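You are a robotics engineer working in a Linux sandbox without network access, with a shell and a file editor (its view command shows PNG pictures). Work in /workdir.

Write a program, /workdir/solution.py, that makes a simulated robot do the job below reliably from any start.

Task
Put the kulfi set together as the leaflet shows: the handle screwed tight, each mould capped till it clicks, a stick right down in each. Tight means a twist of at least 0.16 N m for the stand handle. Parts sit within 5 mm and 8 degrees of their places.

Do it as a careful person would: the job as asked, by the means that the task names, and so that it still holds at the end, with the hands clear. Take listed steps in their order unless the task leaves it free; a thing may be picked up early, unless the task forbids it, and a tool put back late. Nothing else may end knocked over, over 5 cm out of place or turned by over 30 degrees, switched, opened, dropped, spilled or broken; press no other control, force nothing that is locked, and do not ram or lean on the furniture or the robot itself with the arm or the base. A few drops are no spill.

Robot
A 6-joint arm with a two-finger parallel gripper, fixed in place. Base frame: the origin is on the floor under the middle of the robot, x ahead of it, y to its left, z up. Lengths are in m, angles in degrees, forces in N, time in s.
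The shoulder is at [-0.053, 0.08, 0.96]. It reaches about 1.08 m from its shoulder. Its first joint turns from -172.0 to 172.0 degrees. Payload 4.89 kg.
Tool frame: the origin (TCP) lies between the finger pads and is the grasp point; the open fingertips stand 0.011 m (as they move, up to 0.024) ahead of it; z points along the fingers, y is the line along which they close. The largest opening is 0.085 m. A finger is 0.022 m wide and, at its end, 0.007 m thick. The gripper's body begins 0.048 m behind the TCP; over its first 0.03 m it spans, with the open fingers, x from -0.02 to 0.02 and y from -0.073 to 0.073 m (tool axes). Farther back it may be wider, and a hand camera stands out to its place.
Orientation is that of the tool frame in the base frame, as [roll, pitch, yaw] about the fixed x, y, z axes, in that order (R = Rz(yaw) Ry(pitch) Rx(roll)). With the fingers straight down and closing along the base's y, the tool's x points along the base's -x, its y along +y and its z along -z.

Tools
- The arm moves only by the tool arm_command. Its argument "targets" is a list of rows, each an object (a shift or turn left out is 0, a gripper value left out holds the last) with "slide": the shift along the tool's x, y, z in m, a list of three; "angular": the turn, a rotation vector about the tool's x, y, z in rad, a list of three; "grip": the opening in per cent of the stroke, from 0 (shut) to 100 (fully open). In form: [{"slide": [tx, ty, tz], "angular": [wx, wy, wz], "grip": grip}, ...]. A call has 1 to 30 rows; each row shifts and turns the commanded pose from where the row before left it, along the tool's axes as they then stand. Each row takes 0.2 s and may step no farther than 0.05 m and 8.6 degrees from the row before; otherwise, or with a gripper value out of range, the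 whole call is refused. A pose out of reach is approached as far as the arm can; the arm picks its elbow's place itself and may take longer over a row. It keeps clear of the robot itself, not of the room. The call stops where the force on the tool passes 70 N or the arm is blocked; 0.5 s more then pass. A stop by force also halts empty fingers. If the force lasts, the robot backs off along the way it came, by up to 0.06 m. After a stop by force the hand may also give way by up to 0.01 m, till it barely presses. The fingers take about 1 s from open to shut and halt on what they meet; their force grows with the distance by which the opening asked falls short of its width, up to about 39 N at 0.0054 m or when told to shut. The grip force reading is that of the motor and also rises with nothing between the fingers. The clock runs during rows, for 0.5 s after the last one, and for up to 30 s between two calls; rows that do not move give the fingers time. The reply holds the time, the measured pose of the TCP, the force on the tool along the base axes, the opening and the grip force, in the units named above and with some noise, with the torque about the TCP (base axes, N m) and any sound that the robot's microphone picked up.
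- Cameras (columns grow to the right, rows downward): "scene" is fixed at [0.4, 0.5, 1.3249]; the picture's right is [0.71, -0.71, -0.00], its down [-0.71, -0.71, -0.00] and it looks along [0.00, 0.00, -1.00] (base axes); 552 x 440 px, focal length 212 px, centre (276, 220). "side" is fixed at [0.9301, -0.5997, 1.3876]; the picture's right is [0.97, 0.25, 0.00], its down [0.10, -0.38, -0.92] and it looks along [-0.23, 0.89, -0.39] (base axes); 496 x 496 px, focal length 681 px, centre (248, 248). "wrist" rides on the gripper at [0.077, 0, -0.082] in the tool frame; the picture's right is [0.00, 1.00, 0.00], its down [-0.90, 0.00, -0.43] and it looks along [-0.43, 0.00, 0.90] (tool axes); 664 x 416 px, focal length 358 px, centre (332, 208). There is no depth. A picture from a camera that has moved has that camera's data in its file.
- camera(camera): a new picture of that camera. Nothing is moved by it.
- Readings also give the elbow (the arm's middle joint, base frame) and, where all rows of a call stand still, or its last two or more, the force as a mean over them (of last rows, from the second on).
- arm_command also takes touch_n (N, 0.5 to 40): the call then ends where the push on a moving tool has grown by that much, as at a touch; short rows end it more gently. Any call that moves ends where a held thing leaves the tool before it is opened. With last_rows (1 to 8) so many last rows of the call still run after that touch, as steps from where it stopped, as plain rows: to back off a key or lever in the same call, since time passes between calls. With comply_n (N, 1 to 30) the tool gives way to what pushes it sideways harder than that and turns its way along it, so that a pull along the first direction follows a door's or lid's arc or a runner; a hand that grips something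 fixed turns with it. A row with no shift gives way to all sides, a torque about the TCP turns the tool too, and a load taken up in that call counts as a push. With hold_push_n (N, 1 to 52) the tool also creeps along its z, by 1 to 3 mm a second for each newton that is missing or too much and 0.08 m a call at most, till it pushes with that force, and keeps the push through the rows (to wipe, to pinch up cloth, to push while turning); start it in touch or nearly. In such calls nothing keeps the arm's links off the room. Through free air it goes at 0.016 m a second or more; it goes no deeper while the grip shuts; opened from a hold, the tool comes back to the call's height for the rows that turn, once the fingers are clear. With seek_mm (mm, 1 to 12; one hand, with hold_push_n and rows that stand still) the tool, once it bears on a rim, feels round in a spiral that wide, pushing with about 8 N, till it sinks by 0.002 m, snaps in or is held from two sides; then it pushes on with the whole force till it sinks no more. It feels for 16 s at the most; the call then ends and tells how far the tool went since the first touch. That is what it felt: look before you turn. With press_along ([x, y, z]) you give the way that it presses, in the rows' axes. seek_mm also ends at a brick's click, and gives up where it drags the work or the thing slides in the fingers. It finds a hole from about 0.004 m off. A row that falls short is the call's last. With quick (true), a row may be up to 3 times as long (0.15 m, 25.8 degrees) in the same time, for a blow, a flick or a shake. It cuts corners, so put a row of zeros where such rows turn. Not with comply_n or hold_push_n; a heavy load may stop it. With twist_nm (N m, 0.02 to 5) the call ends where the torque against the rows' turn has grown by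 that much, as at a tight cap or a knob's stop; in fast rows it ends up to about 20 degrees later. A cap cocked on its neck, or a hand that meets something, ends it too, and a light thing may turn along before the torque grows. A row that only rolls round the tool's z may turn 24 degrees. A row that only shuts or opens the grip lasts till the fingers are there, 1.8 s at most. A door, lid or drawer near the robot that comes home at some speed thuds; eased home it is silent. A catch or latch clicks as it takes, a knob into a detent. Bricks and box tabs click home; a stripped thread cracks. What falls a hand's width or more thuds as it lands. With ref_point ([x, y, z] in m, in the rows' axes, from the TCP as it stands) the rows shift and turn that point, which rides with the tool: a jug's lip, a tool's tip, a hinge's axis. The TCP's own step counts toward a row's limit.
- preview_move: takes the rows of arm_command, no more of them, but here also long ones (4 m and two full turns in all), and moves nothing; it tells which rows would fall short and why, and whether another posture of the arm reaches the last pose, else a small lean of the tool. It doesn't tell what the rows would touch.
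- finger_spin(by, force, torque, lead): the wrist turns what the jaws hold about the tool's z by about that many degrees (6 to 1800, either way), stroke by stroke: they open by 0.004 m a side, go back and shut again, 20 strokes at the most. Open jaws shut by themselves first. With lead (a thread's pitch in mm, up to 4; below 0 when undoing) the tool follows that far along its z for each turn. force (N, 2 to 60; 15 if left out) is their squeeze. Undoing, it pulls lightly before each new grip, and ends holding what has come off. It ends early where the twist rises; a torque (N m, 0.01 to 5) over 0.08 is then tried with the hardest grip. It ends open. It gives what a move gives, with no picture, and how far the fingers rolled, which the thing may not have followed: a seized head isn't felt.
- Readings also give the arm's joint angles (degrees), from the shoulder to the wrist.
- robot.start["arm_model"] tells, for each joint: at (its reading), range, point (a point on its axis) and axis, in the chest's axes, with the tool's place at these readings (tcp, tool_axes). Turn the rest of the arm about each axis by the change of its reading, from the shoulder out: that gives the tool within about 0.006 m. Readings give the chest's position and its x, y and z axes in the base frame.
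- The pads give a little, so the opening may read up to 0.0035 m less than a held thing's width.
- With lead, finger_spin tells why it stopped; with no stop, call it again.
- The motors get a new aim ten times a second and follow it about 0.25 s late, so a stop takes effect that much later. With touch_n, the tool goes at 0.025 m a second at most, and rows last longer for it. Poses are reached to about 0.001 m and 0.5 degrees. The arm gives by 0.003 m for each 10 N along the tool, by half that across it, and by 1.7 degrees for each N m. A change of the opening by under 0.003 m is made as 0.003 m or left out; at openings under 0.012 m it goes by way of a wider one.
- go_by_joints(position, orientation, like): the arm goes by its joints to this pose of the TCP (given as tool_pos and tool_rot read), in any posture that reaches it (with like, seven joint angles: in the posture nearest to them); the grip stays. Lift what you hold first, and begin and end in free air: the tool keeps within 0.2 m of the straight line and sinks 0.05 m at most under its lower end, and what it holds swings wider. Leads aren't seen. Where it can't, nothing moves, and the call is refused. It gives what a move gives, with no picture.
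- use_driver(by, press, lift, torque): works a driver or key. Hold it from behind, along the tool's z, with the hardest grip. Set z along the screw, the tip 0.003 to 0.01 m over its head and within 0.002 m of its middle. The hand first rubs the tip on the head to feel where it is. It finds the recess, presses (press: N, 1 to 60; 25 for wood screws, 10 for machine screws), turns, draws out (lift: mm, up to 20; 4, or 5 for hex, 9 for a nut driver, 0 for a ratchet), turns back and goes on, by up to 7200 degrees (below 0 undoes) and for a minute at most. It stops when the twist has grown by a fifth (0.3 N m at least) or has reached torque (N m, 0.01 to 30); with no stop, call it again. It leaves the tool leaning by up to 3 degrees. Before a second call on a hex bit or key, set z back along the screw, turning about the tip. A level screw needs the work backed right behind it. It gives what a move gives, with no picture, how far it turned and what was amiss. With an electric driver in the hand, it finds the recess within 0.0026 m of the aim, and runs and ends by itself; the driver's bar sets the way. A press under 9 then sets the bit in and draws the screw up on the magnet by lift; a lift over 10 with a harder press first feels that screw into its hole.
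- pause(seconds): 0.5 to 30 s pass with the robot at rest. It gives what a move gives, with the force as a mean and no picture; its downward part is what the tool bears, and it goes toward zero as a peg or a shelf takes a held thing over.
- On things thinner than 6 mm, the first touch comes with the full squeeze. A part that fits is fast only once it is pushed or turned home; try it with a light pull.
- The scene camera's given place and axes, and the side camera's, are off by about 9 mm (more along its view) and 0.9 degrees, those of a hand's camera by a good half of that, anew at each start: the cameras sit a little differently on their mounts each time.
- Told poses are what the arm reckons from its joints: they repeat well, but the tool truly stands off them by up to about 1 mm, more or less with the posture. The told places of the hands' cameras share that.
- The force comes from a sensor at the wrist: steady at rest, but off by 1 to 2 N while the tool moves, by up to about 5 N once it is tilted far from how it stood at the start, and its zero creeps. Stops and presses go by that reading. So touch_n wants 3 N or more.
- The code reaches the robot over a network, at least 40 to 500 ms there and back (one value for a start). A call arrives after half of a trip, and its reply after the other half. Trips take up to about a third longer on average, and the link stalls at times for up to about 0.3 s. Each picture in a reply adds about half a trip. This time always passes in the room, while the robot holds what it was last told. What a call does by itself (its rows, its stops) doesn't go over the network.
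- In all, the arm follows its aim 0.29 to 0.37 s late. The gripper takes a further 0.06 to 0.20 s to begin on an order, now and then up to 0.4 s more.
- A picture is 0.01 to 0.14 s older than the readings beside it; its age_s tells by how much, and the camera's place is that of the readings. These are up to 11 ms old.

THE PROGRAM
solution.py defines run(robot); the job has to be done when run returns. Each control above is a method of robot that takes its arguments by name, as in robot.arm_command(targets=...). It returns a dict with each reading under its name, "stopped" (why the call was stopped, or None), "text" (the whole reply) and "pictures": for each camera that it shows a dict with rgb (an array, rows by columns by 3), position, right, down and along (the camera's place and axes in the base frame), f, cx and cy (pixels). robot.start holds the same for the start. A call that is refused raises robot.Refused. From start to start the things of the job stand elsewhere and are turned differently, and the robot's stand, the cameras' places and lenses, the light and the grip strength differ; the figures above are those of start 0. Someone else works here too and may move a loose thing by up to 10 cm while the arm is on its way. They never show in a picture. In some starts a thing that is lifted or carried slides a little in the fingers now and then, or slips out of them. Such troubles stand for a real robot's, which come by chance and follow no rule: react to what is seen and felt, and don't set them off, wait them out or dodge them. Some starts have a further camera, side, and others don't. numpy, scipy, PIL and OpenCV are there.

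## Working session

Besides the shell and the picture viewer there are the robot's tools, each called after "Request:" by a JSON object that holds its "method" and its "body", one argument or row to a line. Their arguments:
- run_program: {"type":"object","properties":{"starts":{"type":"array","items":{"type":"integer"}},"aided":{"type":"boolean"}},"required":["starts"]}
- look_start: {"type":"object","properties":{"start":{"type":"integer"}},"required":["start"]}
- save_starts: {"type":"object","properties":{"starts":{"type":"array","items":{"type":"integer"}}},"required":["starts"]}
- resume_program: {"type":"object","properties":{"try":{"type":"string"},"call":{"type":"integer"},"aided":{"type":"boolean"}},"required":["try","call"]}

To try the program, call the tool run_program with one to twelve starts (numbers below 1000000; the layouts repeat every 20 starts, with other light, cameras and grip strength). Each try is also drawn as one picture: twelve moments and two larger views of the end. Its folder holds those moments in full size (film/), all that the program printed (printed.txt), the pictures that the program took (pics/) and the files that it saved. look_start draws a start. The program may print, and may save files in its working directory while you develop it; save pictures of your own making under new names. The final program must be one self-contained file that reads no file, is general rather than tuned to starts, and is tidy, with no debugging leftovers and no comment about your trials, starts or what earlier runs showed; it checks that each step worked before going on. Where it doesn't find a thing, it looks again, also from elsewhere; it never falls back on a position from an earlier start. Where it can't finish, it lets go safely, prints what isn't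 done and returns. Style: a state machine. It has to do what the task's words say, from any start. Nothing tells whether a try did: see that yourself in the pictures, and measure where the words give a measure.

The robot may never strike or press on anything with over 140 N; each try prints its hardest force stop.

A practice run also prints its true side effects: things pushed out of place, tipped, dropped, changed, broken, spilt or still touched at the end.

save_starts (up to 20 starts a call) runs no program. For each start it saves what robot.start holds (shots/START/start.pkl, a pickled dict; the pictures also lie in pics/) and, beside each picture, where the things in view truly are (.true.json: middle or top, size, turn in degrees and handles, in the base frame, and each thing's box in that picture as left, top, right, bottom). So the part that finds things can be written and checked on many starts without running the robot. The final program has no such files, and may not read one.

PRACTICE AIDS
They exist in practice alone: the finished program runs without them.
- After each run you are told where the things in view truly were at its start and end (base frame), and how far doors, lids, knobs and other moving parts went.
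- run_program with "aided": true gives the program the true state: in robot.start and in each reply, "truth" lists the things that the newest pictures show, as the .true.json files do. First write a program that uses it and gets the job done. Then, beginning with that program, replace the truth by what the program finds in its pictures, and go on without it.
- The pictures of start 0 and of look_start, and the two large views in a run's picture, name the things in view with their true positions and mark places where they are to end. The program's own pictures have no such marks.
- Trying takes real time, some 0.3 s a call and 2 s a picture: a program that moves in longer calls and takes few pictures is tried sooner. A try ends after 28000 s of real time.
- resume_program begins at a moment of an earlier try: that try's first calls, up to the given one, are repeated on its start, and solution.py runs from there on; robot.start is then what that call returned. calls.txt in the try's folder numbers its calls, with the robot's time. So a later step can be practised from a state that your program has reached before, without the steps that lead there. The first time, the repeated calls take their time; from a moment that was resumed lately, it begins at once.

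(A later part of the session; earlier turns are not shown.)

```bash
cd /workdir/dev; cat src/a_head* src/b_arm* src/b_shapes* src/c_view*
```

```text
"""Puts the kulfi set together: plate, handle, moulds, caps, sticks."""
import collections
import enum
import functools
import itertools
from dataclasses import dataclass

import cv2
import numpy as np
from scipy import ndimage
from scipy.optimize import least_squares
from scipy.spatial.transform import Rotation

MM = 0.001
UP = np.array([0.0, 0.0, 1.0])


class Setback(Exception):
    """A step did not go as planned; the scene, and above all the doubtful part, needs a new look."""

    def __init__(self, message, doubtful=None):
        super().__init__(message)
        self.doubtful = doubtful


# ---------------------------------------------------------------- geometry

def norm(v):
    return np.linalg.norm(v, axis=-1)


def unit(v):
    v = np.asarray(v, float)
    return v / np.maximum(norm(v), 1e-12)[..., None]


def dot(a, b):
    return np.sum(a * b, axis=-1)


def angle(a, b):
    """Angle between directions, in degrees."""
    return np.degrees(np.arccos(np.clip(dot(unit(a), unit(b)), -1, 1)))


def heading(degrees):
    """Level unit vector(s) at the given bearing."""
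    a = np.radians(degrees)
    return np.stack([np.cos(a), np.sin(a), np.zeros_like(a)], axis=-1)


def bearing(v):
    return np.degrees(np.arctan2(v[..., 1], v[..., 0]))


def ramp(value, low, high):
    """0 at low, rising evenly to 1 at high."""
    return np.clip((value - low) / (high - low), 0, 1)


def wrap(degrees, period=360.0):
    return (degrees + period / 2) % period - period / 2


def turn(axis, degrees):
    """Rotation matrix (or matrices) about an axis."""
    return Rotation.from_rotvec(unit(axis) * np.radians(degrees)[..., None]).as_matrix()


def frame(z, x_hint):
    """Rotation matrix (or matrices) with the given z, and x as near the hint as it can be."""
    z, x_hint = np.broadcast_arrays(unit(z), np.asarray(x_hint, float))
    x = unit(x_hint - z * dot(x_hint, z)[..., None])
    return np.stack([x, np.cross(z, x), z], axis=-1)


def pose(rotation, position):
    """Homogeneous matrix (or matrices)."""
    rotation, position = np.asarray(rotation), np.asarray(position)
    out = np.zeros(np.broadcast_shapes(rotation.shape[:-2], position.shape[:-1]) + (4, 4))
    out[..., :3, :3], out[..., :3, 3], out[..., 3, 3] = rotation, position, 1
    return out


def shifted(poses, shift):
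    return pose(poses[..., :3, :3], poses[..., :3, 3] + shift)


def carry(poses, points):
    """Points given in the frame of each pose, in the outer frame."""
    origins = poses[:3, 3] if poses.ndim == 2 else poses[..., None, :3, 3]
    return points @ np.swapaxes(poses[..., :3, :3], -1, -2) + origins


def turn_between(a, b):
    """Rotation vector from pose a to pose b, in a's axes."""
    return Rotation.from_matrix(a[:3, :3].T @ b[:3, :3]).as_rotvec()


inverse = np.linalg.inv


# ---------------------------------------------------------------- the arm

class Kinematics:
    """Closed-form joints of the arm, elbow up, with lengths from the robot's own model."""

    def __init__(self, start):
        model = start["arm_model"]
        points = np.array(model["point"]) + start["chest position"]
        axes = np.array(model["axis"])
        tcp = np.array(model["tcp"]) + start["chest position"]
        self.base = points[0]
        self.offset = dot(points[5] - self.base, axes[1])
        self.upper = norm(np.cross(points[3] - points[1], axes[1]))
        self.fore = norm(np.cross(points[4] - points[3], axes[1]))
        self.wrist = abs(dot(points[6] - points[5], axes[5]))
        self.hand = dot(tcp - points[5], axes[6])
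        self.limits = np.array(model["range"])[[0, 1, 3, 4, 5, 6]]

    def outward(self, position):
        return unit((position - self.base) * [1, 1, 0])

    def radius(self, position):
        return norm((position - self.base)[..., :2])

    def _plane(self, position, z):
        """The wrist's centre, the first joint, and the axes of the joints around the wrist."""
        centre = position - self.hand * z
        first = bearing(centre - self.base) - np.degrees(
            np.arcsin(np.clip(self.offset / self.radius(centre), -1, 1)))
        side = heading(first + 90)
        return centre, first, side, unit(np.cross(side, z))

    def tool_pose(self, position, z, roll):
        """The pose with the fingers along z and the last joint at the given reading."""
        back = self._plane(position, z)[3]
        a = np.radians(roll)[..., None]
        return pose(frame(z, back * np.cos(a) + np.cross(z, back) * np.sin(a)), position)

    def roll(self, poses):
        x, z = poses[..., :3, 0], poses[..., :3, 2]
        back = self._plane(poses[..., :3, 3], z)[3]
        return np.degrees(np.arctan2(dot(np.cross(back, x), z), dot(back, x)))

    def solve(self, poses):
        """Spare reach in m (below zero where a pose can't be taken) and points along the links."""
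        z = poses[..., :3, 2]
        centre, first, side, back = self._plane(poses[..., :3, 3], z)
        outer = centre + self.wrist * back
        inner = outer - self.offset * side
        ahead = heading(first)
        span = norm(inner - self.base)
        lean = np.arctan2(dot(inner - self.base, ahead), (inner - self.base)[..., 2])
        bend = np.arccos(np.clip((span ** 2 - self.upper ** 2 - self.fore ** 2)
                                 / (2 * self.upper * self.fore), -1, 1))
        second = lean - np.arctan2(self.fore * np.sin(bend), self.upper + self.fore * np.cos(bend))
        tip = np.arctan2(-back[..., 2], -dot(back, ahead))
        joints = np.stack([first, np.degrees(second), np.degrees(bend),
                           np.degrees(second + bend + tip), angle(side, z), self.roll(poses)], -1)
        inside = np.all((joints > self.limits[:, 0] + 2) & (joints < self.limits[:, 1] - 2), -1)
        inside &= (abs(joints[..., 4] - 90) < 62) & (joints[..., 2] < 145)
        elbow = self.base + self.upper * (ahead * np.sin(second)[..., None]
                                          + UP * np.cos(second)[..., None])
        links = np.stack([centre, (centre + outer) / 2, outer, (outer + inner) / 2, inner,
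                          0.85 * inner + 0.15 * elbow, 0.7 * inner + 0.3 * elbow], -2)
        return np.where(inside, self.upper + self.fore - span, -1.0), links

    def between(self, a, b, bulge=0.0):
        """Poses from a to b that swing round the base and keep the last joint within its range."""
        start, end = a[:3, 3], b[:3, 3]
        rolls = self.roll(np.stack([a, b]))
        swing = wrap(bearing(end - self.base) - bearing(start - self.base))
        count = max((norm(end - start) + 2 * abs(bulge)) / 0.008, angle(a[:3, 2], b[:3, 2]) / 2,
                    abs(rolls[1] - rolls[0]) / 4)
        t = np.linspace(0, 1, int(count) + 2)[:, None]
        back, forth = turn(UP, np.array(-swing)), turn(UP, swing * t[:, 0])

        def blend(p, q):
            return np.einsum("nij,nj->ni", forth, (1 - t) * p + t * (back @ q))

        places = self.base + blend(start - self.base, end - self.base)
        return self.tool_pose(places + bulge * np.sin(np.pi * t) * self.outward(places),
                              unit(blend(a[:3, 2], b[:3, 2])),
                              rolls[0] + t[:, 0] * (rolls[1] - rolls[0]))


def straight(a, b, spacing=0.004):
    """Poses on the straight line from a to b."""
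    rotation = turn_between(a, b)
    count = max(norm(b[:3, 3] - a[:3, 3]) / spacing, np.degrees(norm(rotation)) / 2)
    t = np.linspace(0, 1, int(count) + 2)[:, None]
    return pose(a[:3, :3] @ Rotation.from_rotvec(t * rotation).as_matrix(),
                (1 - t) * a[:3, 3] + t * b[:3, 3])


class Arm:
    """Turns poses into rows, and keeps track of the commanded pose that rows start from."""

    STROKE = 0.085

    def __init__(self, robot):
        self.robot = robot
        self.grip = 100.0
        self.heard = ""
        self.note(robot.start)
        self.aim = self.pose

    def note(self, reply):
        self.reply = reply
        self.pose = pose(Rotation.from_euler("xyz", reply["tool_rot"], degrees=True).as_matrix(),
                         reply["tool_pos"])
        self.gap = reply["finger_gap"]
        self.force = np.array(reply.get("mean force", reply["wrist_force"]))
        self.heard += str(reply.get("heard", ""))
        self.stopped = next((key for key in reply if "leant" in key), reply["stopped"])

    @property
    def gripping(self):
        return self.grip == 0 and self.gap > 0.003 and self.reply["grasp_force"] > 8

    def follow(self, path, step=0.04, **options):
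        """Goes along the poses of a path; tells whether it got to their end without a stop."""
        lengths = [max(norm(b[:3, 3] - a[:3, 3]) / step,
                       np.degrees(norm(turn_between(a, b))) / min(8.0, step * 400))
                   for a, b in zip(path, path[1:])]
        progress = np.concatenate([[0], np.cumsum(lengths)])
        count = max(1, int(np.ceil(progress[-1])))
        places = np.interp(np.linspace(0, progress[-1], count + 1)[1:], progress, range(len(path)))
        poses = []
        for place in places:
            i = min(int(place), len(path) - 2)
            a, b, t = path[i], path[i + 1], place - i
            poses.append(pose(a[:3, :3] @ Rotation.from_rotvec(t * turn_between(a, b)).as_matrix(),
                              (1 - t) * a[:3, 3] + t * b[:3, 3]))
        poses.append(poses[-1])
        for first in range(0, len(poses), 30):
            rows = []
            for target in poses[first:first + 30]:
                slide = (inverse(self.aim) @ target)[:3, 3]
                rows.append({"slide": slide.tolist(), "grip": self.grip,
                             "angular": turn_between(self.aim, target).tolist()})
                self.aim = target
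            self.note(self.robot.arm_command(targets=rows, **options))
            if self.stopped:
                self.aim = self.pose
                return False
        return True

    def move(self, target, step=0.04, **options):
        return self.follow(np.stack([self.aim, target]), step, **options)

    def settle(self):
        """With nothing pushing on the tool, its measured pose corrects the reckoned aim."""
        off = norm(self.pose[:3, 3] - self.aim[:3, 3])
        share = 0.4 if off < 0.002 else 1.0
        self.aim = pose(self.aim[:3, :3] @ Rotation.from_rotvec(
            share * turn_between(self.aim, self.pose)).as_matrix(),
            (1 - share) * self.aim[:3, 3] + share * self.pose[:3, 3])

    def set_gap(self, gap):
        self.grip = float(np.clip(100 * gap / self.STROKE, 0, 100))
        self.note(self.robot.arm_command(targets=[{"grip": self.grip}]))

    def spin(self, degrees, **options):
        """Turns what is between the fingers, stroke by stroke."""
        self.note(self.robot.finger_spin(by=degrees, **options))
        self.aim, self.grip = self.pose, min(100.0, 100 * self.gap / self.STROKE)


# ---------------------------------------------------------------- shapes

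def circle(height, radius, centre=(0, 0, 0)):
    """Points and tangents round a level circle."""
    around = np.linspace(0, 360, int(np.clip(radius * 3.5, 16, 120)), endpoint=False)
    return MM * (np.add(centre, [0, 0, height]) + radius * heading(around)), heading(around + 90)


def segment(a, b, count=5):
    a, b = np.asarray(a, float), np.asarray(b, float)
    t = (np.arange(count)[:, None] + 0.5) / count
    return MM * (a + t * (b - a)), np.tile(unit(b - a), (count, 1))


def hexagon(height, across, down=None):
    """Edges of a hexagon whose flats face x, and of the prism that reaches down from it."""
    corners = across / np.sqrt(3) * heading(np.arange(30, 390, 60)) + UP * height
    edges = [segment(a, b) for a, b in zip(corners, np.roll(corners, 1, 0))]
    return edges + [segment(a, a - UP * down) for a in corners if down]


class Kind:
    """A part's shape, round about its z with the origin in its foot, and the edges that it shows.

    The profile lists (height, radius) in mm. Curves and flanks are listed by the cue that shows
    them; a flank is the silhouette between two heights.
    """

    def __init__(self, name, profile, curves, flanks=None, bores=(), period=None):
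        self.name, self.period = name, period
        self.heights, self.radii = MM * np.array(profile, float).T
        self.length, self.width = self.heights[-1], 2 * self.radii.max()
        self.curves = {cue: [np.concatenate(c) for c in zip(*some)] for cue, some in curves.items()}
        self.flanks = flanks or {}
        self.bores = [(MM * np.asarray(centre), MM * radius) for centre, radius in bores]
        self.middle = UP * self.length / 2
        self.slices = np.unique(np.round(np.r_[self.heights[:-1] + 0.0006, self.heights[1:] - 0.0006], 3))

    def radius(self, height):
        return np.interp(height, self.heights, self.radii, left=0, right=0)

    def contains(self, points, inset=0.0004):
        height = points[..., 2]
        inside = ((norm(points[..., :2]) < self.radius(height) - inset)
                  & (height > inset) & (height < self.length - inset))
        for centre, radius in self.bores:
            inside &= norm(points[..., :2] - centre[:2]) > radius + inset
        return inside

    def hides(self, points, eye):
        """Which of the points the part hides from an eye, all in its own frame."""
        rays = unit(eye - points)
        nearest = -dot(points[:, :2], rays[:, :2]) / (dot(rays[:, :2], rays[:, :2]) + 1e-9)
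        steps = [np.full(len(points), step) for step in (0.001, 0.002, 0.004, 0.008, 0.016)] + [nearest]
        steps += [(height - points[:, 2]) / np.where(rays[:, 2], rays[:, 2], 1e-9)
                  for height in self.slices]
        steps = np.clip(steps, 0.001, norm(eye - points))[..., None]
        return self.contains(points + steps * rays).any(0)

    def edges(self, eye):
        """For each cue, the points and tangents of the edges seen from a place in this frame."""
        found = {cue: [curve] for cue, curve in self.curves.items()}
        for cue, flanks in self.flanks.items():
            for low, high in flanks:
                r0, r1 = self.radius(MM * np.array([low + 0.01, high - 0.01])) / MM
                graze = (r0 + (r1 - r0) * (eye[2] / MM - low) / (high - low)) * MM / norm(eye[:2])
                for side in (-1, 1) if abs(graze) < 0.9 else ():
                    out = heading(bearing(eye) + side * np.degrees(np.arccos(graze)))
                    found.setdefault(cue, []).append(segment(
                        r0 * out + low * UP, r1 * out + high * UP, int((high - low) / 2.5) + 1))
        for cue, some in found.items():
            points, tangents = (np.concatenate(c) for c in zip(*some))
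            seen = ~self.hides(points, eye)
            yield cue, points[seen], tangents[seen]

    @functools.lru_cache(None)
    def skin(self, spacing):
        """Points all over the surface."""
        outline = np.column_stack([np.r_[0, self.radii, 0], np.r_[0, self.heights, self.length]])
        along = np.r_[0, np.cumsum(norm(np.diff(outline, axis=0)))]
        stations = np.union1d(np.arange(0, along[-1], spacing), along)
        return np.concatenate([
            r * heading(np.linspace(0, 360, int(2 * np.pi * r / spacing) + 1, endpoint=False)) + z * UP
            for r, z in zip(*(np.interp(stations, along, c) for c in outline.T))])


MAT = 0.008       # thickness of the mats that parts may lie on
HOLES = 66 * heading(np.arange(0, 360, 60))

STAND = Kind(
    "stand", [(0, 90), (6.3, 89.3), (6.8, 16.8), (10, 14), (42, 14), (42.01, 8.2), (57, 8.2),
              (59, 6.8), (59.01, 4), (72, 4), (73, 3)],
    {"any": [circle(6.3, 89.3), circle(6.8, 16.8), circle(42, 14), circle(73, 3),
             *hexagon(57, 16.4, 15), *hexagon(42, 16.4), *hexagon(59, 13.6)]},
    {"any": [(12, 42)]}, period=60)
PLATE = Kind(
    "plate", [(0, 91), (4, 91), (4.01, 16), (18, 16)],
    {"orange": [circle(z, r, centre) for z in (0.5, 4)
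                for r, centre in [(91, (0, 0, 0))] + [(18.3, hole) for hole in HOLES]],
     "any": [circle(18, 16), *hexagon(18, 17.2)]},
    bores=[(hole, 18.3) for hole in HOLES], period=60)
HANDLE = Kind(
    "handle", [(0, 10.8), (16, 10.8), (21.6, 4.8), (66, 4.8), (72.6, 6.4), (77.3, 13.8), (96, 13.8),
               (100, 9)],
    {"any": [circle(0, 10.8), circle(16, 10.8), circle(21.6, 4.8), circle(72.6, 6.4),
             circle(77.3, 13.6), circle(96, 13.6), circle(100, 9)]},
    {"any": [(0, 16), (22, 66), (72.6, 77.3), (77.3, 96)]})
MOULD = Kind(
    "mould", [(0, 11.6), (1, 12.8), (75, 21)],
    {"rim": [circle(75, 20.2)], "any": [circle(0, 11.6), circle(75, 21), circle(75, 19.5)]},
    {"any": [(1, 75)]})
CAP = Kind(
    "cap", [(0, 24.5), (11, 24.5), (11.01, 8), (22, 8)],
    {"green": [circle(0, 24.5)], "any": [circle(10.8, 24.5), circle(22, 8), circle(22, 6)]},
    {"green": [(0, 11)]})
STICK = Kind(
    "stick", [(0, 2.7), (0.8, 3.5), (124.2, 3.5), (125, 2.7)],
    {"any": [circle(0, 2.9), circle(125, 2.9)]}, {"any": [(1, 124)]})


CAMERA = np.array([0.077, 0, -0.082])           # in tool axes
SIGHT = unit([-0.33, 0, 0.944])                 # from the camera, between the fingers and ahead of them


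def fingertip(gap):
    """How far the fingertips stand ahead of the TCP at an opening."""
    return np.interp(gap, [0.016, 0.045, 0.060, 0.085], [0.0244, 0.0218, 0.019, 0.011])


def hand_slabs(gap):
    """The gripper as convex slabs in tool axes: an outline in y and z, and a range of x, in mm."""
    g, tip = gap / MM / 2, fingertip(gap) / MM
    knee = (np.interp(g, [0, 20, 42.5], [64, 69, 70]), np.interp(g, [0, 42.5], [-65, -90]))
    finger = [([(g, tip), (g + 8, tip), (g + 15, tip - 6), (g + 16, tip - 37), (g, tip - 37)], -11, 11),
              ([(g + 16, tip - 33), (g + 32, tip - 46), (knee[0], knee[1] + 4), (knee[0], knee[1] - 7),
                (38, -95), (g + 2, tip - 37)], -14, 14),
              ([(g + 2, tip - 38), (g + 14, tip - 38), (g + 14, tip - 50), (10, -78)], -20, 20)]
    finger += [([(-y, z) for y, z in outline], x0, x1) for outline, x0, x1 in finger]
    body = [(42, -90, -48, -20, 20), (18, -125, -82, -58, -35), (18, -120, -76, 58, 98),
            (40, -200, -90, -22, 22), (22, -200, -90, -40, 60)]
    return finger + [([(-y, z0), (y, z0), (y, z1), (-y, z1)], x0, x1) for y, z0, z1, x0, x1 in body]


# ---------------------------------------------------------------- pictures

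def sample(image, pixels):
    """The image's values at any array of pixel places; zero outside of it."""
    flat = np.asarray(pixels, np.float32).reshape(-1, 2)
    count = len(flat)
    flat = np.resize(flat, (count // 1024 + 1, 1024, 2))
    values = cv2.remap(image, flat, None, cv2.INTER_LINEAR)
    return values.reshape(-1, *image.shape[2:])[:count].reshape(pixels.shape[:-1] + image.shape[2:])


def tint(colour, name):
    """How much each pixel of a white-balanced picture has the named colour, from 0 to 1."""
    hue, saturation, value = cv2.split(cv2.cvtColor(colour, cv2.COLOR_RGB2HSV))
    if name == "black":
        return ramp(value, 0.65, 0.45) * ramp(saturation, 0.3, 0.18)
    if name == "steel":
        return ramp(saturation, 0.25, 0.12)
    middle, spread, least, most = {"green": (115, 30, 0.3, 1), "orange": (24, 6, 0.56, 1),
                                   "bamboo": (41, 3.5, 0.28, 0.56)}[name]
    return (ramp(abs(hue - middle), 1.7 * spread, spread) * ramp(saturation, least - 0.08, least)
            * ramp(saturation, most + 0.08, most) * ramp(value, 0.15, 0.3))


def grain(colour, cue):
    """Edge strength at each pixel, as a vector at twice the angle of the edge's normal."""
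    if cue == "rim":
        light = cv2.GaussianBlur(np.sqrt(colour.min(2)), (0, 0), 0.9)
        xx, yy, xy = (cv2.Sobel(light, -1, *order, scale=0.25) for order in ((2, 0), (0, 2), (1, 1)))
        return np.dstack([yy - xx, -2 * xy]) * (2.5 * (xx + yy < 0))[..., None]
    red, green, blue = cv2.split(colour)
    if cue == "green":
        layers = [2 * np.maximum(green - np.maximum(red, blue), 0)]
    elif cue == "orange":
        layers = [np.maximum(red - blue, 0)]
    else:
        layers = [np.sqrt(red + green + blue) * 0.8, red - green, (red + green) / 2 - blue]
    field = 0
    for layer in layers:
        layer = cv2.GaussianBlur(layer, (0, 0), 0.6)
        x, y = cv2.Sobel(layer, -1, 1, 0, scale=0.125), cv2.Sobel(layer, -1, 0, 1, scale=0.125)
        field = field + np.dstack([x * x - y * y, 2 * x * y])
    return field / np.sqrt(cv2.magnitude(*cv2.split(field)) + 1e-9)[..., None]


def soften(strength):
    """Edge strength brought into -1 to 1, so that a faint edge counts nearly as much as a bold one."""
    return strength / (abs(strength) + 0.025)


def doubled(direction):
    x, y = direction[..., 0], direction[..., 1]
    return np.stack([x * x - y * y, 2 * x * y], -1).astype(np.float32)


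class View:
    """A picture of the wrist camera with the place it was taken from."""

    def __init__(self, picture, tool, gap):
        self.rgb = np.ascontiguousarray(picture["rgb"][..., :3], np.uint8)
        self.grey = cv2.cvtColor(self.rgb, cv2.COLOR_RGB2GRAY)
        self.focal = picture["f"]
        self.centre = np.array([picture["cx"], picture["cy"]]) - 0.5
        axes = np.column_stack([picture["right"], picture["down"], picture["along"]])
        self.told = pose(Rotation.from_matrix(axes).as_matrix(), picture["position"])
        self.tool, self.gap = tool, gap
        self.mount(np.eye(4))

    def mount(self, correction):
        self.pose = self.told @ correction
        self.eye = self.pose[:3, 3]

    def develop(self, white):
        """Balances the colours and masks the fingers, once the camera is calibrated."""
        self.colour = (self.rgb / white).astype(np.float32)
        self.layers = {}
        clear = np.zeros_like(self.grey)
        clear[2:-2, 2:-2] = 1
        for outline, *sides in hand_slabs(self.gap)[:7]:
            corners = MM * np.array([(x, y, z) for y, z in outline for x in sides])
            pixels = np.int32(self.project(carry(self.tool, corners)))
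            cv2.fillConvexPoly(clear, cv2.convexHull(pixels), 0)
        self.clear = cv2.erode(clear, np.ones((7, 7))).astype(np.float32)

    def layer(self, make, name):
        if (make, name) not in self.layers:
            self.layers[make, name] = make(self.colour, name)
        return self.layers[make, name]

    def project(self, points):
        local = (points - self.eye) @ self.pose[:3, :3]
        return self.centre + self.focal * local[..., :2] / np.maximum(local[..., 2:], 0.005)

    def sees(self, points):
        return sample(self.clear, self.project(points)) > 0.99

    def on_level(self, pixels, height):
        flat = (pixels - self.centre) / self.focal
        rays = np.concatenate([flat, np.ones_like(flat[..., :1])], -1) @ self.pose[:3, :3].T
        return self.eye + rays * ((height - self.eye[2]) / np.minimum(rays[..., 2:], -0.05))


def white_of(views):
    """The colour of middling grey in these pictures."""
    pixels = np.concatenate([view.rgb[:250:3, ::3].reshape(-1, 3) for view in views]).astype(float)
    pixels = pixels[(pixels.min(1) > 40) & (pixels.max(1) < 245)]
    white = pixels.mean(0)
    for _ in range(4):
        balanced = pixels / white
        white = pixels[np.ptp(balanced, axis=1) < 0.12 * balanced.mean(1)].mean(0)
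    return white


def calibrate(views, height):
    """The wrist camera's true seat on its mount and the table's height, from the cloth's pattern."""
    sift, matcher = cv2.SIFT_create(900), cv2.BFMatcher()
    features = []
    for view in views:
        view.mount(np.eye(4))
        keys, descriptors = sift.detectAndCompute(view.grey, None)
        features.append((np.array([key.pt for key in keys]).reshape(-1, 2) - 0.25, descriptors))
    pairs = []
    for (a, (at_a, of_a)), (b, (at_b, of_b)) in itertools.combinations(zip(views, features), 2):
        if norm(a.eye - b.eye) > 0.45 or min(len(at_a), len(at_b)) < 20:
            continue
        found = np.array([(m.queryIdx, m.trainIdx) for m, n in matcher.knnMatch(of_a, of_b, k=2)
                          if m.distance < 0.8 * n.distance], int).reshape(-1, 2)
        p, q = at_a[found[:, 0]], at_b[found[:, 1]]
        near = norm(a.on_level(p, height) - b.on_level(q, height)) < 0.06
        if near.sum() >= 15:
            flat = cv2.findHomography(p[near], q[near], cv2.RANSAC, 1.2)[1].ravel() > 0
            if flat.sum() >= 15:
                pairs.append((a, b, p[near][flat][:120], q[near][flat][:120]))
    if len(pairs) < 4:
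        raise Setback("too little of the table was seen to calibrate the camera")

    def correction(x):
        return pose(Rotation.from_rotvec(x[3:6]).as_matrix(), x[:3])

    def misses(x):
        for view in views:
            view.mount(correction(x))
        return np.concatenate([(b.project(a.on_level(p, x[6])) - q).ravel() for a, b, p, q in pairs])

    best = least_squares(misses, [0, 0, 0, 0, 0, 0, height], loss="soft_l1", f_scale=0.4, x_scale=0.01)
    misses(best.x)
    return correction(best.x), best.x[6]
```

```bash
cd /workdir/dev; cat src/d_fit* src/e_find* src/f_terrain*
```

```text
# ---------------------------------------------------------------- fitting a shape to pictures

class EdgeFit:
    """Moves a part's shape until its edges lie on those in the pictures.

    The spread says how far it may shift (mm) along and turn (degrees) about the given axes.
    """

    STEP = 0.5      # pixels between the samples across an edge

    def __init__(self, kind, views, spread, axes, blockers=(), pivot=None):
        self.kind, self.views, self.axes, self.blockers = kind, views, axes, blockers
        self.pivot = kind.middle if pivot is None else pivot
        self.count = 0      # edge points in view
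        self.spread = np.r_[MM * np.array(spread[:3]), np.radians(spread[3:])]
        self.random = np.random.default_rng(0)

    def moved(self, place, x):
        x = x * self.spread
        middle = carry(place, self.pivot)
        rotation = Rotation.from_rotvec(self.axes @ x[3:]).as_matrix()
        return pose(rotation, middle - rotation @ middle + self.axes @ x[:3]) @ place

    def probe(self, place, scale):
        """For each edge point, its shift in pixels with each motion and the edge strength across it."""
        middle = carry(place, self.pivot)
        lines = []
        for view in self.views:
            for cue, points, tangents in self.kind.edges(carry(inverse(place), view.eye)):
                points, tangents = carry(place, points), tangents @ place[:3, :3].T
                keep = view.sees(points)
                for other in self.blockers:
                    local = inverse(other.pose)
                    keep[keep] = ~other.kind.hides(carry(local, points[keep]), carry(local, view.eye))
                points, pixels = points[keep], view.project(points[keep])
                along = unit(view.project(points + 1e-4 * tangents[keep]) - pixels)
                normals = along[:, ::-1] * [-1, 1]
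                motions = [*self.axes.T] + [np.cross(axis, points - middle) for axis in self.axes.T]
                shifts = np.stack([dot(view.project(points + 1e-4 * motion) - pixels, normals)
                                   for motion in motions], -1) * 1e4 * self.spread
                lines.append((view.layer(grain, cue), view.clear, pixels, normals, shifts))
        shifts = np.concatenate([line[-1] for line in lines] or [np.zeros((0, 6))])
        self.count = len(shifts)
        if self.count < 12:
            return None
        reach = min(70, 4 + 2.2 * scale * np.percentile(norm(shifts), 90))
        across = self.STEP * np.arange(-int(reach / self.STEP), int(reach / self.STEP) + 1)
        strength = []
        for field, clear, pixels, normals, _ in lines:
            spots = pixels[:, None] + across[:, None] * normals[:, None]
            strength.append(dot(sample(field, spots), doubled(normals)[:, None]) * sample(clear, spots))
        return shifts, np.concatenate(strength)

    def search(self, shifts, strength, scale):
        """The best motion, by ever narrower random draws on ever sharper edges."""
        thin = slice(None, None, len(shifts) // 700 + 1)
        shifts, strength = shifts[thin], soften(strength[thin])
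        width = strength.shape[1]
        rows = np.arange(len(shifts)) * width
        sway = np.median(norm(shifts))
        best = np.zeros((1, 6))
        for count in (900, 400, 300, 200):
            blur = max(0.6, 0.22 * scale * sway) / self.STEP
            smooth = (ndimage.gaussian_filter1d(strength, blur, mode="constant")
                      - 0.7 * ndimage.gaussian_filter1d(strength, 3 * blur, mode="constant"))
            draws = np.concatenate([best, best[self.random.integers(len(best), size=count)]
                                    + scale * self.random.normal(size=(count, 6))])
            columns = np.clip(draws @ shifts.T / self.STEP + width / 2, 0, width - 1).astype(int)
            scores = smooth.ravel()[rows + columns].mean(1)
            best = draws[np.argsort(-scores * (1 - 0.01 * dot(draws, draws)))[:8]]
            scale *= 0.45
        return best[0]

    def polish(self, shifts, strength, total):
        """Least squares on the nearest strong edges; gives the motion and the share of edges found."""
        left, centre, right = strength[:, :-2], strength[:, 1:-1], strength[:, 2:]
        weight = soften(centre) * ((centre > left) & (centre >= right) & (centre > 0))
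        offset = self.STEP * (np.arange(centre.shape[1]) - centre.shape[1] // 2
                              + (right - left) / np.maximum(2 * (2 * centre - left - right), 1e-9))
        x = np.zeros(6)
        for tolerance in (1.4, 1.1, 0.8, 0.8):
            pull = weight * np.exp(-0.5 * ((offset - (shifts @ x)[:, None]) / tolerance) ** 2)
            chosen = np.arange(len(pull)), pull.argmax(1)
            trust, aim = pull[chosen], offset[chosen]
            weighted = shifts.T * trust ** 2
            x = np.linalg.solve(weighted @ shifts + 2 * np.eye(6), weighted @ aim - 2 * total)
        return x, trust.mean()

    def run(self, place):
        """The fitted pose and its score, from 0 to 1."""
        total, score = np.zeros(6), 0.0
        for scale, coarse in ((1, True), (0.25, True), (0, False), (0, False)):
            probed = self.probe(place, scale)
            if probed is None:
                return place, 0.0
            if coarse:
                x = self.search(*probed, scale)
            else:
                x, score = self.polish(*probed, total)
            place, total = self.moved(place, x), total + x
        return place, score


# ---------------------------------------------------------------- finding parts on the table

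@dataclass(eq=False)
class Rest:
    """A way that a part may rest on a level surface, and how to spot it from above."""
    kind: Kind
    tilt: float         # degrees between its axis and the vertical
    levels: tuple       # mm over the surface at which its outline shows
    cue: str            # the edges that mark it
    colour: str
    spread: tuple       # how far off a first guess may be: mm along and degrees about x, y, z
    least: float        # the lowest score of a fit at which it counts as found
    stage: bool = True  # whether it may be set down this way, to be gripped anew

    @property
    def lying(self):
        return 0 < self.tilt < 180

    def pose(self, place, direction):
        """With its middle over a place on the surface, and its top pointing in a direction."""
        rotation = turn(UP, np.array(direction)) @ turn([0, 1, 0], np.array(self.tilt))
        skin = (self.kind.skin(0.004) - self.kind.middle) @ rotation.T
        return pose(rotation, place - rotation @ self.kind.middle - UP * skin[:, 2].min())


RESTS = [
    Rest(STAND, 0, (6,), "any", "steel", (3, 3, 2, 1, 1, 20), 0.38),
    Rest(PLATE, 0, (14,), None, "orange", (4, 4, 5, 6, 6, 20), 0.4),
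    Rest(CAP, 0, (11,), None, "green", (2, 2, 3, 7, 7, 0), 0.45),
    Rest(MOULD, 0, (75,), "rim", None, (2, 2, 3, 1, 1, 0), 0.45),
    Rest(STICK, 0, (60, 90, 120), None, "bamboo", (1.5, 1.5, 2, 1, 1, 0), 0.36, False),
    Rest(MOULD, 84, (17,), "any", "steel", (3, 2, 2, 0, 3, 5), 0.42),
    Rest(HANDLE, 88, (12,), "any", "black", (2, 2, 2, 0, 3, 4), 0.3),
    Rest(HANDLE, 0, (97,), None, "black", (2, 2, 3, 1, 1, 0), 0.36),
    Rest(STICK, 90, (4,), None, "bamboo", (3, 2, 3, 0, 3, 4), 0.4),
    Rest(CAP, 180, (20,), None, "green", (2, 2, 1, 4, 4, 0), 0.62, False),
    Rest(CAP, 146, (20,), None, "green", (3, 3, 3, 10, 5, 10), 0.45, False),
    Rest(CAP, 90, (24,), None, "green", (3, 3, 3, 0, 5, 10), 0.45),
]


def rest_of(kind, place):
    tilt = angle(place[:3, 2], UP)
    return min((rest for rest in RESTS if rest.kind is kind), key=lambda rest: abs(rest.tilt - tilt))


class Chart:
    """A grid over a part of the table, on which pictures are laid as if taken from straight above."""

    def __init__(self, low, size, cell=0.002):
        self.low, self.size, self.cell = np.array(low[:2]), tuple(int(n) for n in size), cell

    @classmethod
    def around(cls, points, margin):
        low, high = points[:, :2].min(0) - margin, points[:, :2].max(0) + margin
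        return cls(low, (high - low) / 0.002)

    def finer(self):
        return Chart(self.low - self.cell / 4, 2 * np.array(self.size), self.cell / 2)

    def blank(self, *depth, dtype=np.float32):
        return np.zeros((*self.size[::-1], *depth), dtype)

    def place(self, column, row, height):
        return np.array([*(self.low + self.cell * np.array([column, row])), height])

    def cells(self, points):
        return (points[..., :2] - self.low) / self.cell

    def index(self, points):
        """Rows and columns of the cells under the points."""
        cells = np.clip(self.cells(points) + 0.5, 0, np.array(self.size) - 1).astype(np.int32)
        return cells[..., 1], cells[..., 0]

    def window(self, view, height):
        """The part of this chart that a view shows, and its place in this chart's arrays."""
        rows, columns = view.grey.shape
        rows, columns = self.index(view.on_level(np.array([[0, 0], [columns, 0], [0, rows], [columns, rows]]), height))
        part = Chart(self.place(columns.min(), rows.min(), 0), (np.ptp(columns) + 1, np.ptp(rows) + 1))
        return part, np.s_[rows.min():rows.max() + 1, columns.min():columns.max() + 1]

    def lay(self, view, image, height):
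        """An image of a view, as it would lie on the level at this height."""
        grid = np.column_stack([[self.cell, 0, 0], [0, self.cell, 0], [*self.low, height] - view.eye])
        lens = np.array([[view.focal, 0, view.centre[0]], [0, view.focal, view.centre[1]], [0, 0, 1]])
        return cv2.warpPerspective(image, lens @ view.pose[:3, :3].T @ grid, self.size,
                                   flags=cv2.INTER_LINEAR | cv2.WARP_INVERSE_MAP)


class Finder:
    """Lists the places where parts may be, from several pictures at once."""

    def __init__(self, views, chart, surfaces):
        self.views, self.chart, self.surfaces = views, chart, surfaces

    def fused(self, rest, surface):
        """Edge grain and colour at a rest's levels, as the mean over the pictures of each cell."""
        count, edges, tinted = self.chart.blank() + 0.6, self.chart.blank(2), self.chart.blank()
        for view, level in itertools.product(self.views, rest.levels):
            height = surface + MM * level
            part, where = self.chart.window(view, height)
            clear = cv2.erode(part.lay(view, view.clear, height), np.ones((3, 3)))
            count[where] += clear
            if rest.colour:
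                tinted[where] += clear * part.lay(view, view.layer(tint, rest.colour), height)
            if rest.cue:
                field = grain(part.finer().lay(view, view.colour, height), rest.cue)
                field /= (cv2.magnitude(*cv2.split(field)) + 0.025)[..., None]
                edges[where] += clear[..., None] * cv2.resize(field, part.size, interpolation=cv2.INTER_AREA)
        return cv2.GaussianBlur(edges / count[..., None], (0, 0), 0.6), tinted / count

    def stencils(self, rest, direction):
        """What the grain and the colour look like round a part that rests this way."""
        kind, place = rest.kind, rest.pose(np.zeros(3), direction)
        half = int(max(kind.width, kind.length * rest.lying) * 0.6 / self.chart.cell) + 5
        patch = Chart([-half * self.chart.cell] * 2, [2 * half + 1] * 2)
        edges, body = patch.blank(2), patch.blank()
        for cue, points, tangents in kind.edges(carry(inverse(place), np.array([0.001, 0, 5]))):
            points, tangents = carry(place, points), tangents @ place[:3, :3].T
            near = (abs(points[:, 2] - MM * rest.levels[0]) < 0.015) & (cue == rest.cue)
            np.add.at(edges, patch.index(points[near]), -doubled(tangents[near]))
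        skin = kind.skin(0.001)
        if kind is MOULD and rest.lying:    # polished steel shows streaks along its length
            lengthwise = unit(0.1 * unit(skin * [1, 1, 0]) + UP) @ place[:3, :3].T
            np.add.at(edges, patch.index(carry(place, skin)), -0.012 * doubled(lengthwise))
        if kind is HANDLE:                  # only its knob is black
            skin = skin[skin[:, 2] > 0.074]
        body[patch.index(carry(place, skin))] = 1
        rim = cv2.dilate(body, np.ones((7, 7))) - cv2.dilate(body, np.ones((3, 3)))
        return edges / max(norm(edges).sum(), 1e-9), body / body.sum() - 0.5 * rim / rim.sum()

    def candidates(self, rest, count):
        """The likeliest places and directions, best first."""
        best, choice = self.chart.blank(), self.chart.blank()
        for surface in self.surfaces:
            edges, tinted = self.fused(rest, surface)
            for direction in range(0, 360, 8 if rest.lying else 360):
                lines, body = self.stencils(rest, direction)
                score = 0.25 * cv2.filter2D(tinted, -1, body)
                for k in range(2 if rest.cue else 0):
                    score += cv2.filter2D(edges[..., k], -1, lines[..., k])
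                choice[score > best] = direction
                best = np.maximum(best, score)
        apart = int(max(0.6 * rest.kind.width, 0.015) / self.chart.cell)
        for _ in range(count):
            row, column = np.unravel_index(best.argmax(), best.shape)
            if best[row, column] < 0.05:
                return
            yield self.chart.place(column, row, 0), float(choice[row, column])
            cv2.circle(best, (int(column), int(row)), apart, 0, -1)


# ---------------------------------------------------------------- what is in the way

def disc(radius):
    return cv2.getStructuringElement(cv2.MORPH_ELLIPSE, (2 * radius + 1,) * 2)


def patches(mask, opening, least):
    """The mask's patches that are neither thin nor small."""
    labels, count = ndimage.label(cv2.morphologyEx(np.uint8(mask), cv2.MORPH_OPEN, disc(opening)))
    sizes = np.bincount(labels.ravel())
    return [np.uint8(labels == k) for k in range(1, count + 1) if sizes[k] > least]


def hull(cells, like):
    return cv2.fillConvexPoly(np.zeros_like(like), cv2.convexHull(np.int32(cells)), 1)


def distance_inside(mask):
    return cv2.distanceTransform(np.uint8(mask), cv2.DIST_L2, 5)


class Table:
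    """Maps of the bare cloth, of the mats, and of the strange things that stand around."""

    def __init__(self, views, chart, height, base):
        self.chart, self.height = chart, height
        layers, dull, seen = [], 0, 0.1
        for view in views:
            colour = cv2.GaussianBlur(chart.lay(view, view.colour, height), (0, 0), 0.7)
            clear = cv2.erode(chart.lay(view, view.clear, height), disc(5))
            detail = colour - cv2.GaussianBlur(colour, (0, 0), 2.5)
            energy = cv2.blur(dot(detail, detail), (5, 5))
            layers.append((view.eye, clear, detail / np.sqrt(energy + 0.001)[..., None]))
            dull = dull + (clear * (energy < 0.001) * (colour.max(2) < 1) * (tint(colour, "green") < 0.3)
                           * (np.ptp(colour, axis=2) > 0.1 * colour.max(2)))
            seen = seen + clear
        alike, pairs = 0, 0.1
        for (eye, clear, detail), (eye2, clear2, detail2) in itertools.combinations(layers, 2):
            if 0.1 < norm(eye - eye2) < 0.5:    # flat cloth shows the same pattern from every side
                alike = alike + clear * clear2 * cv2.blur(dot(detail, detail2), (11, 11))
                pairs = pairs + clear * clear2
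        self.bare = sum(patches(alike > 0.4 * pairs, 7, 2500), chart.blank(dtype=np.uint8))
        if not self.bare.any():
            raise Setback("the table was not found")
        cloth = cv2.findNonZero(self.bare)[:, 0]
        self.top = hull(cloth, self.bare)
        self.mats = np.zeros_like(self.bare)
        dull = sum(patches((dull > np.maximum(0.15 * seen, 1.5)) & (self.top > self.bare), 2, 30), self.mats)
        for group in patches(cv2.dilate(dull, disc(14)), 0, 0):
            if (group & dull).sum() > 1500:
                self.mats |= cv2.dilate(hull(cv2.findNonZero(group & dull), group), disc(2))
        behind = hull(np.r_[cloth, 2 * cloth - chart.cells(base)], self.bare)
        self.strange = (cv2.erode(behind, disc(10)) > (self.bare | self.mats)) & (pairs > 2)

    def explain(self, kind, place):
        """A known part accounts for the hidden cloth round it."""
        mark = np.ones_like(self.bare)
        mark[self.chart.index(carry(place, kind.skin(0.004)))] = 0
        self.strange &= distance_inside(mark) * self.chart.cell > (0.02 if kind is STAND else 0.055)

    def ground(self):
        """Heights in mm; a strange thing is taken to be the taller the wider it is."""
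        strange = cv2.dilate(sum(patches(self.strange, 7, 0), np.zeros_like(self.bare)), disc(3))
        heights = strange * (45 + 2 * distance_inside(strange) * self.chart.cell / MM)
        return np.uint8(np.clip(heights, self.mats * MAT / MM, 255))


class Terrain:
    """A height map of all that stands on the table, to tell how much room a pose leaves."""

    MARGINS = np.array([1, 2, 4, 8, 15])        # mm
    LINK = ((35, 78), (55, 66), (70, 45))       # mm beside and below the middle of the arm's links

    def __init__(self, table, parts, block):
        self.chart, self.height = table.chart.finer(), table.height
        heights, self.bare = (cv2.resize(layer, self.chart.size, interpolation=cv2.INTER_NEAREST)
                              for layer in (table.ground(), table.bare))
        for points in [carry(part.pose, part.kind.skin(0.0008)) for part in parts] + [block]:
            np.maximum.at(heights, self.chart.index(points),
                          np.uint8(np.clip((points[:, 2] - self.height) / MM + 0.5, 0, 255)))
        coarse = np.float32(cv2.dilate(heights, disc(4))[::5, ::5])
        self.link_floor = self.height + MM * np.max(
            [cv2.dilate(coarse, disc(radius // 5)) + rise for radius, rise in self.LINK], 0)
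        self.maps = []
        for step in np.diff(self.MARGINS, prepend=0):
            heights = cv2.dilate(heights, disc(int(step)))
            self.maps.append(heights)

    def free_spots(self, allowed):
        """Up to three places on bare cloth, of those allowed, with the most room round them."""
        room = distance_inside(self.bare & (self.maps[0] == 0)) * self.chart.cell
        rows, columns = np.mgrid[:room.shape[0]:5, :room.shape[1]:5].reshape(2, -1)
        places = np.column_stack([self.chart.low + self.chart.cell * np.c_[columns, rows],
                                  np.full(len(rows), self.height)])
        room = room[rows, columns] * allowed(places)
        for _ in range(3):
            if room.max() > 0.045:
                spot = places[room.argmax()]
                room[norm(places - spot) < 0.12] = 0
                yield spot

    def passes(self, links):
        """Whether the arm's links, given by points along their middles, stay clear."""
        rows, columns = self.chart.index(links)
        return np.all(links[..., 2] > self.link_floor[rows // 5, columns // 5], -1)

    def room(self, tools, body):
        """For each tool pose, the widest margin in mm that the body's points keep; 0 in a collision."""
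        points, least_height = body
        room = np.zeros(len(tools))
        for first in range(0, len(tools), 400):
            places = carry(tools[first:first + 400].astype(np.float32), points)
            rows, columns = self.chart.index(places)
            heights = (places[..., 2] - self.height) / MM
            tool, point = np.nonzero(heights - self.maps[-1][rows, columns] < self.MARGINS[-1])
            rows, columns, heights = rows[tool, point], columns[tool, point], heights[tool, point]
            for margin, widened in zip(self.MARGINS, self.maps):
                close = heights - widened[rows, columns] < np.minimum(margin, least_height[point])
                clear = np.bincount(tool[close], minlength=len(places)) == 0
                room[first:first + 400][clear] = margin
        return room


@functools.lru_cache(None)
def hand_points(millimetres):
    """Points over the gripper's surface at an opening."""
    points = []
    for number, (outline, x0, x1) in enumerate(hand_slabs(MM * millimetres)):
        spacing = 6 if number < 7 else 10
        corners = np.array(outline, float)
        rim = np.concatenate([np.linspace(a, b, int(norm(b - a) / spacing) + 1, endpoint=False)
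                              for a, b in zip(corners, np.roll(corners, -1, 0))])
        face = np.r_[rim, (rim[::2] + 2 * corners.mean(0)) / 3, (2 * rim[::2] + corners.mean(0)) / 3]
        for x in np.linspace(x0, x1, int((x1 - x0) / spacing) + 2):
            points.append(np.insert(face if x in (x0, x1) else rim, 0, x, axis=1))
    return MM * np.concatenate(points)


def body_of(gap, held=None):
    """The points that must keep clear, in tool axes, and the most height in mm that each needs."""
    points = hand_points(round(gap / MM))
    least_height = np.where(points[:, 2] > fingertip(gap) - 0.012, 1.0, np.inf)
    if held is not None:
        skin = carry(held.in_hand, held.kind.skin(0.006))
        points, least_height = np.r_[points, skin], np.r_[least_height, np.full(len(skin), np.inf)]
    return points.astype(np.float32), least_height
```

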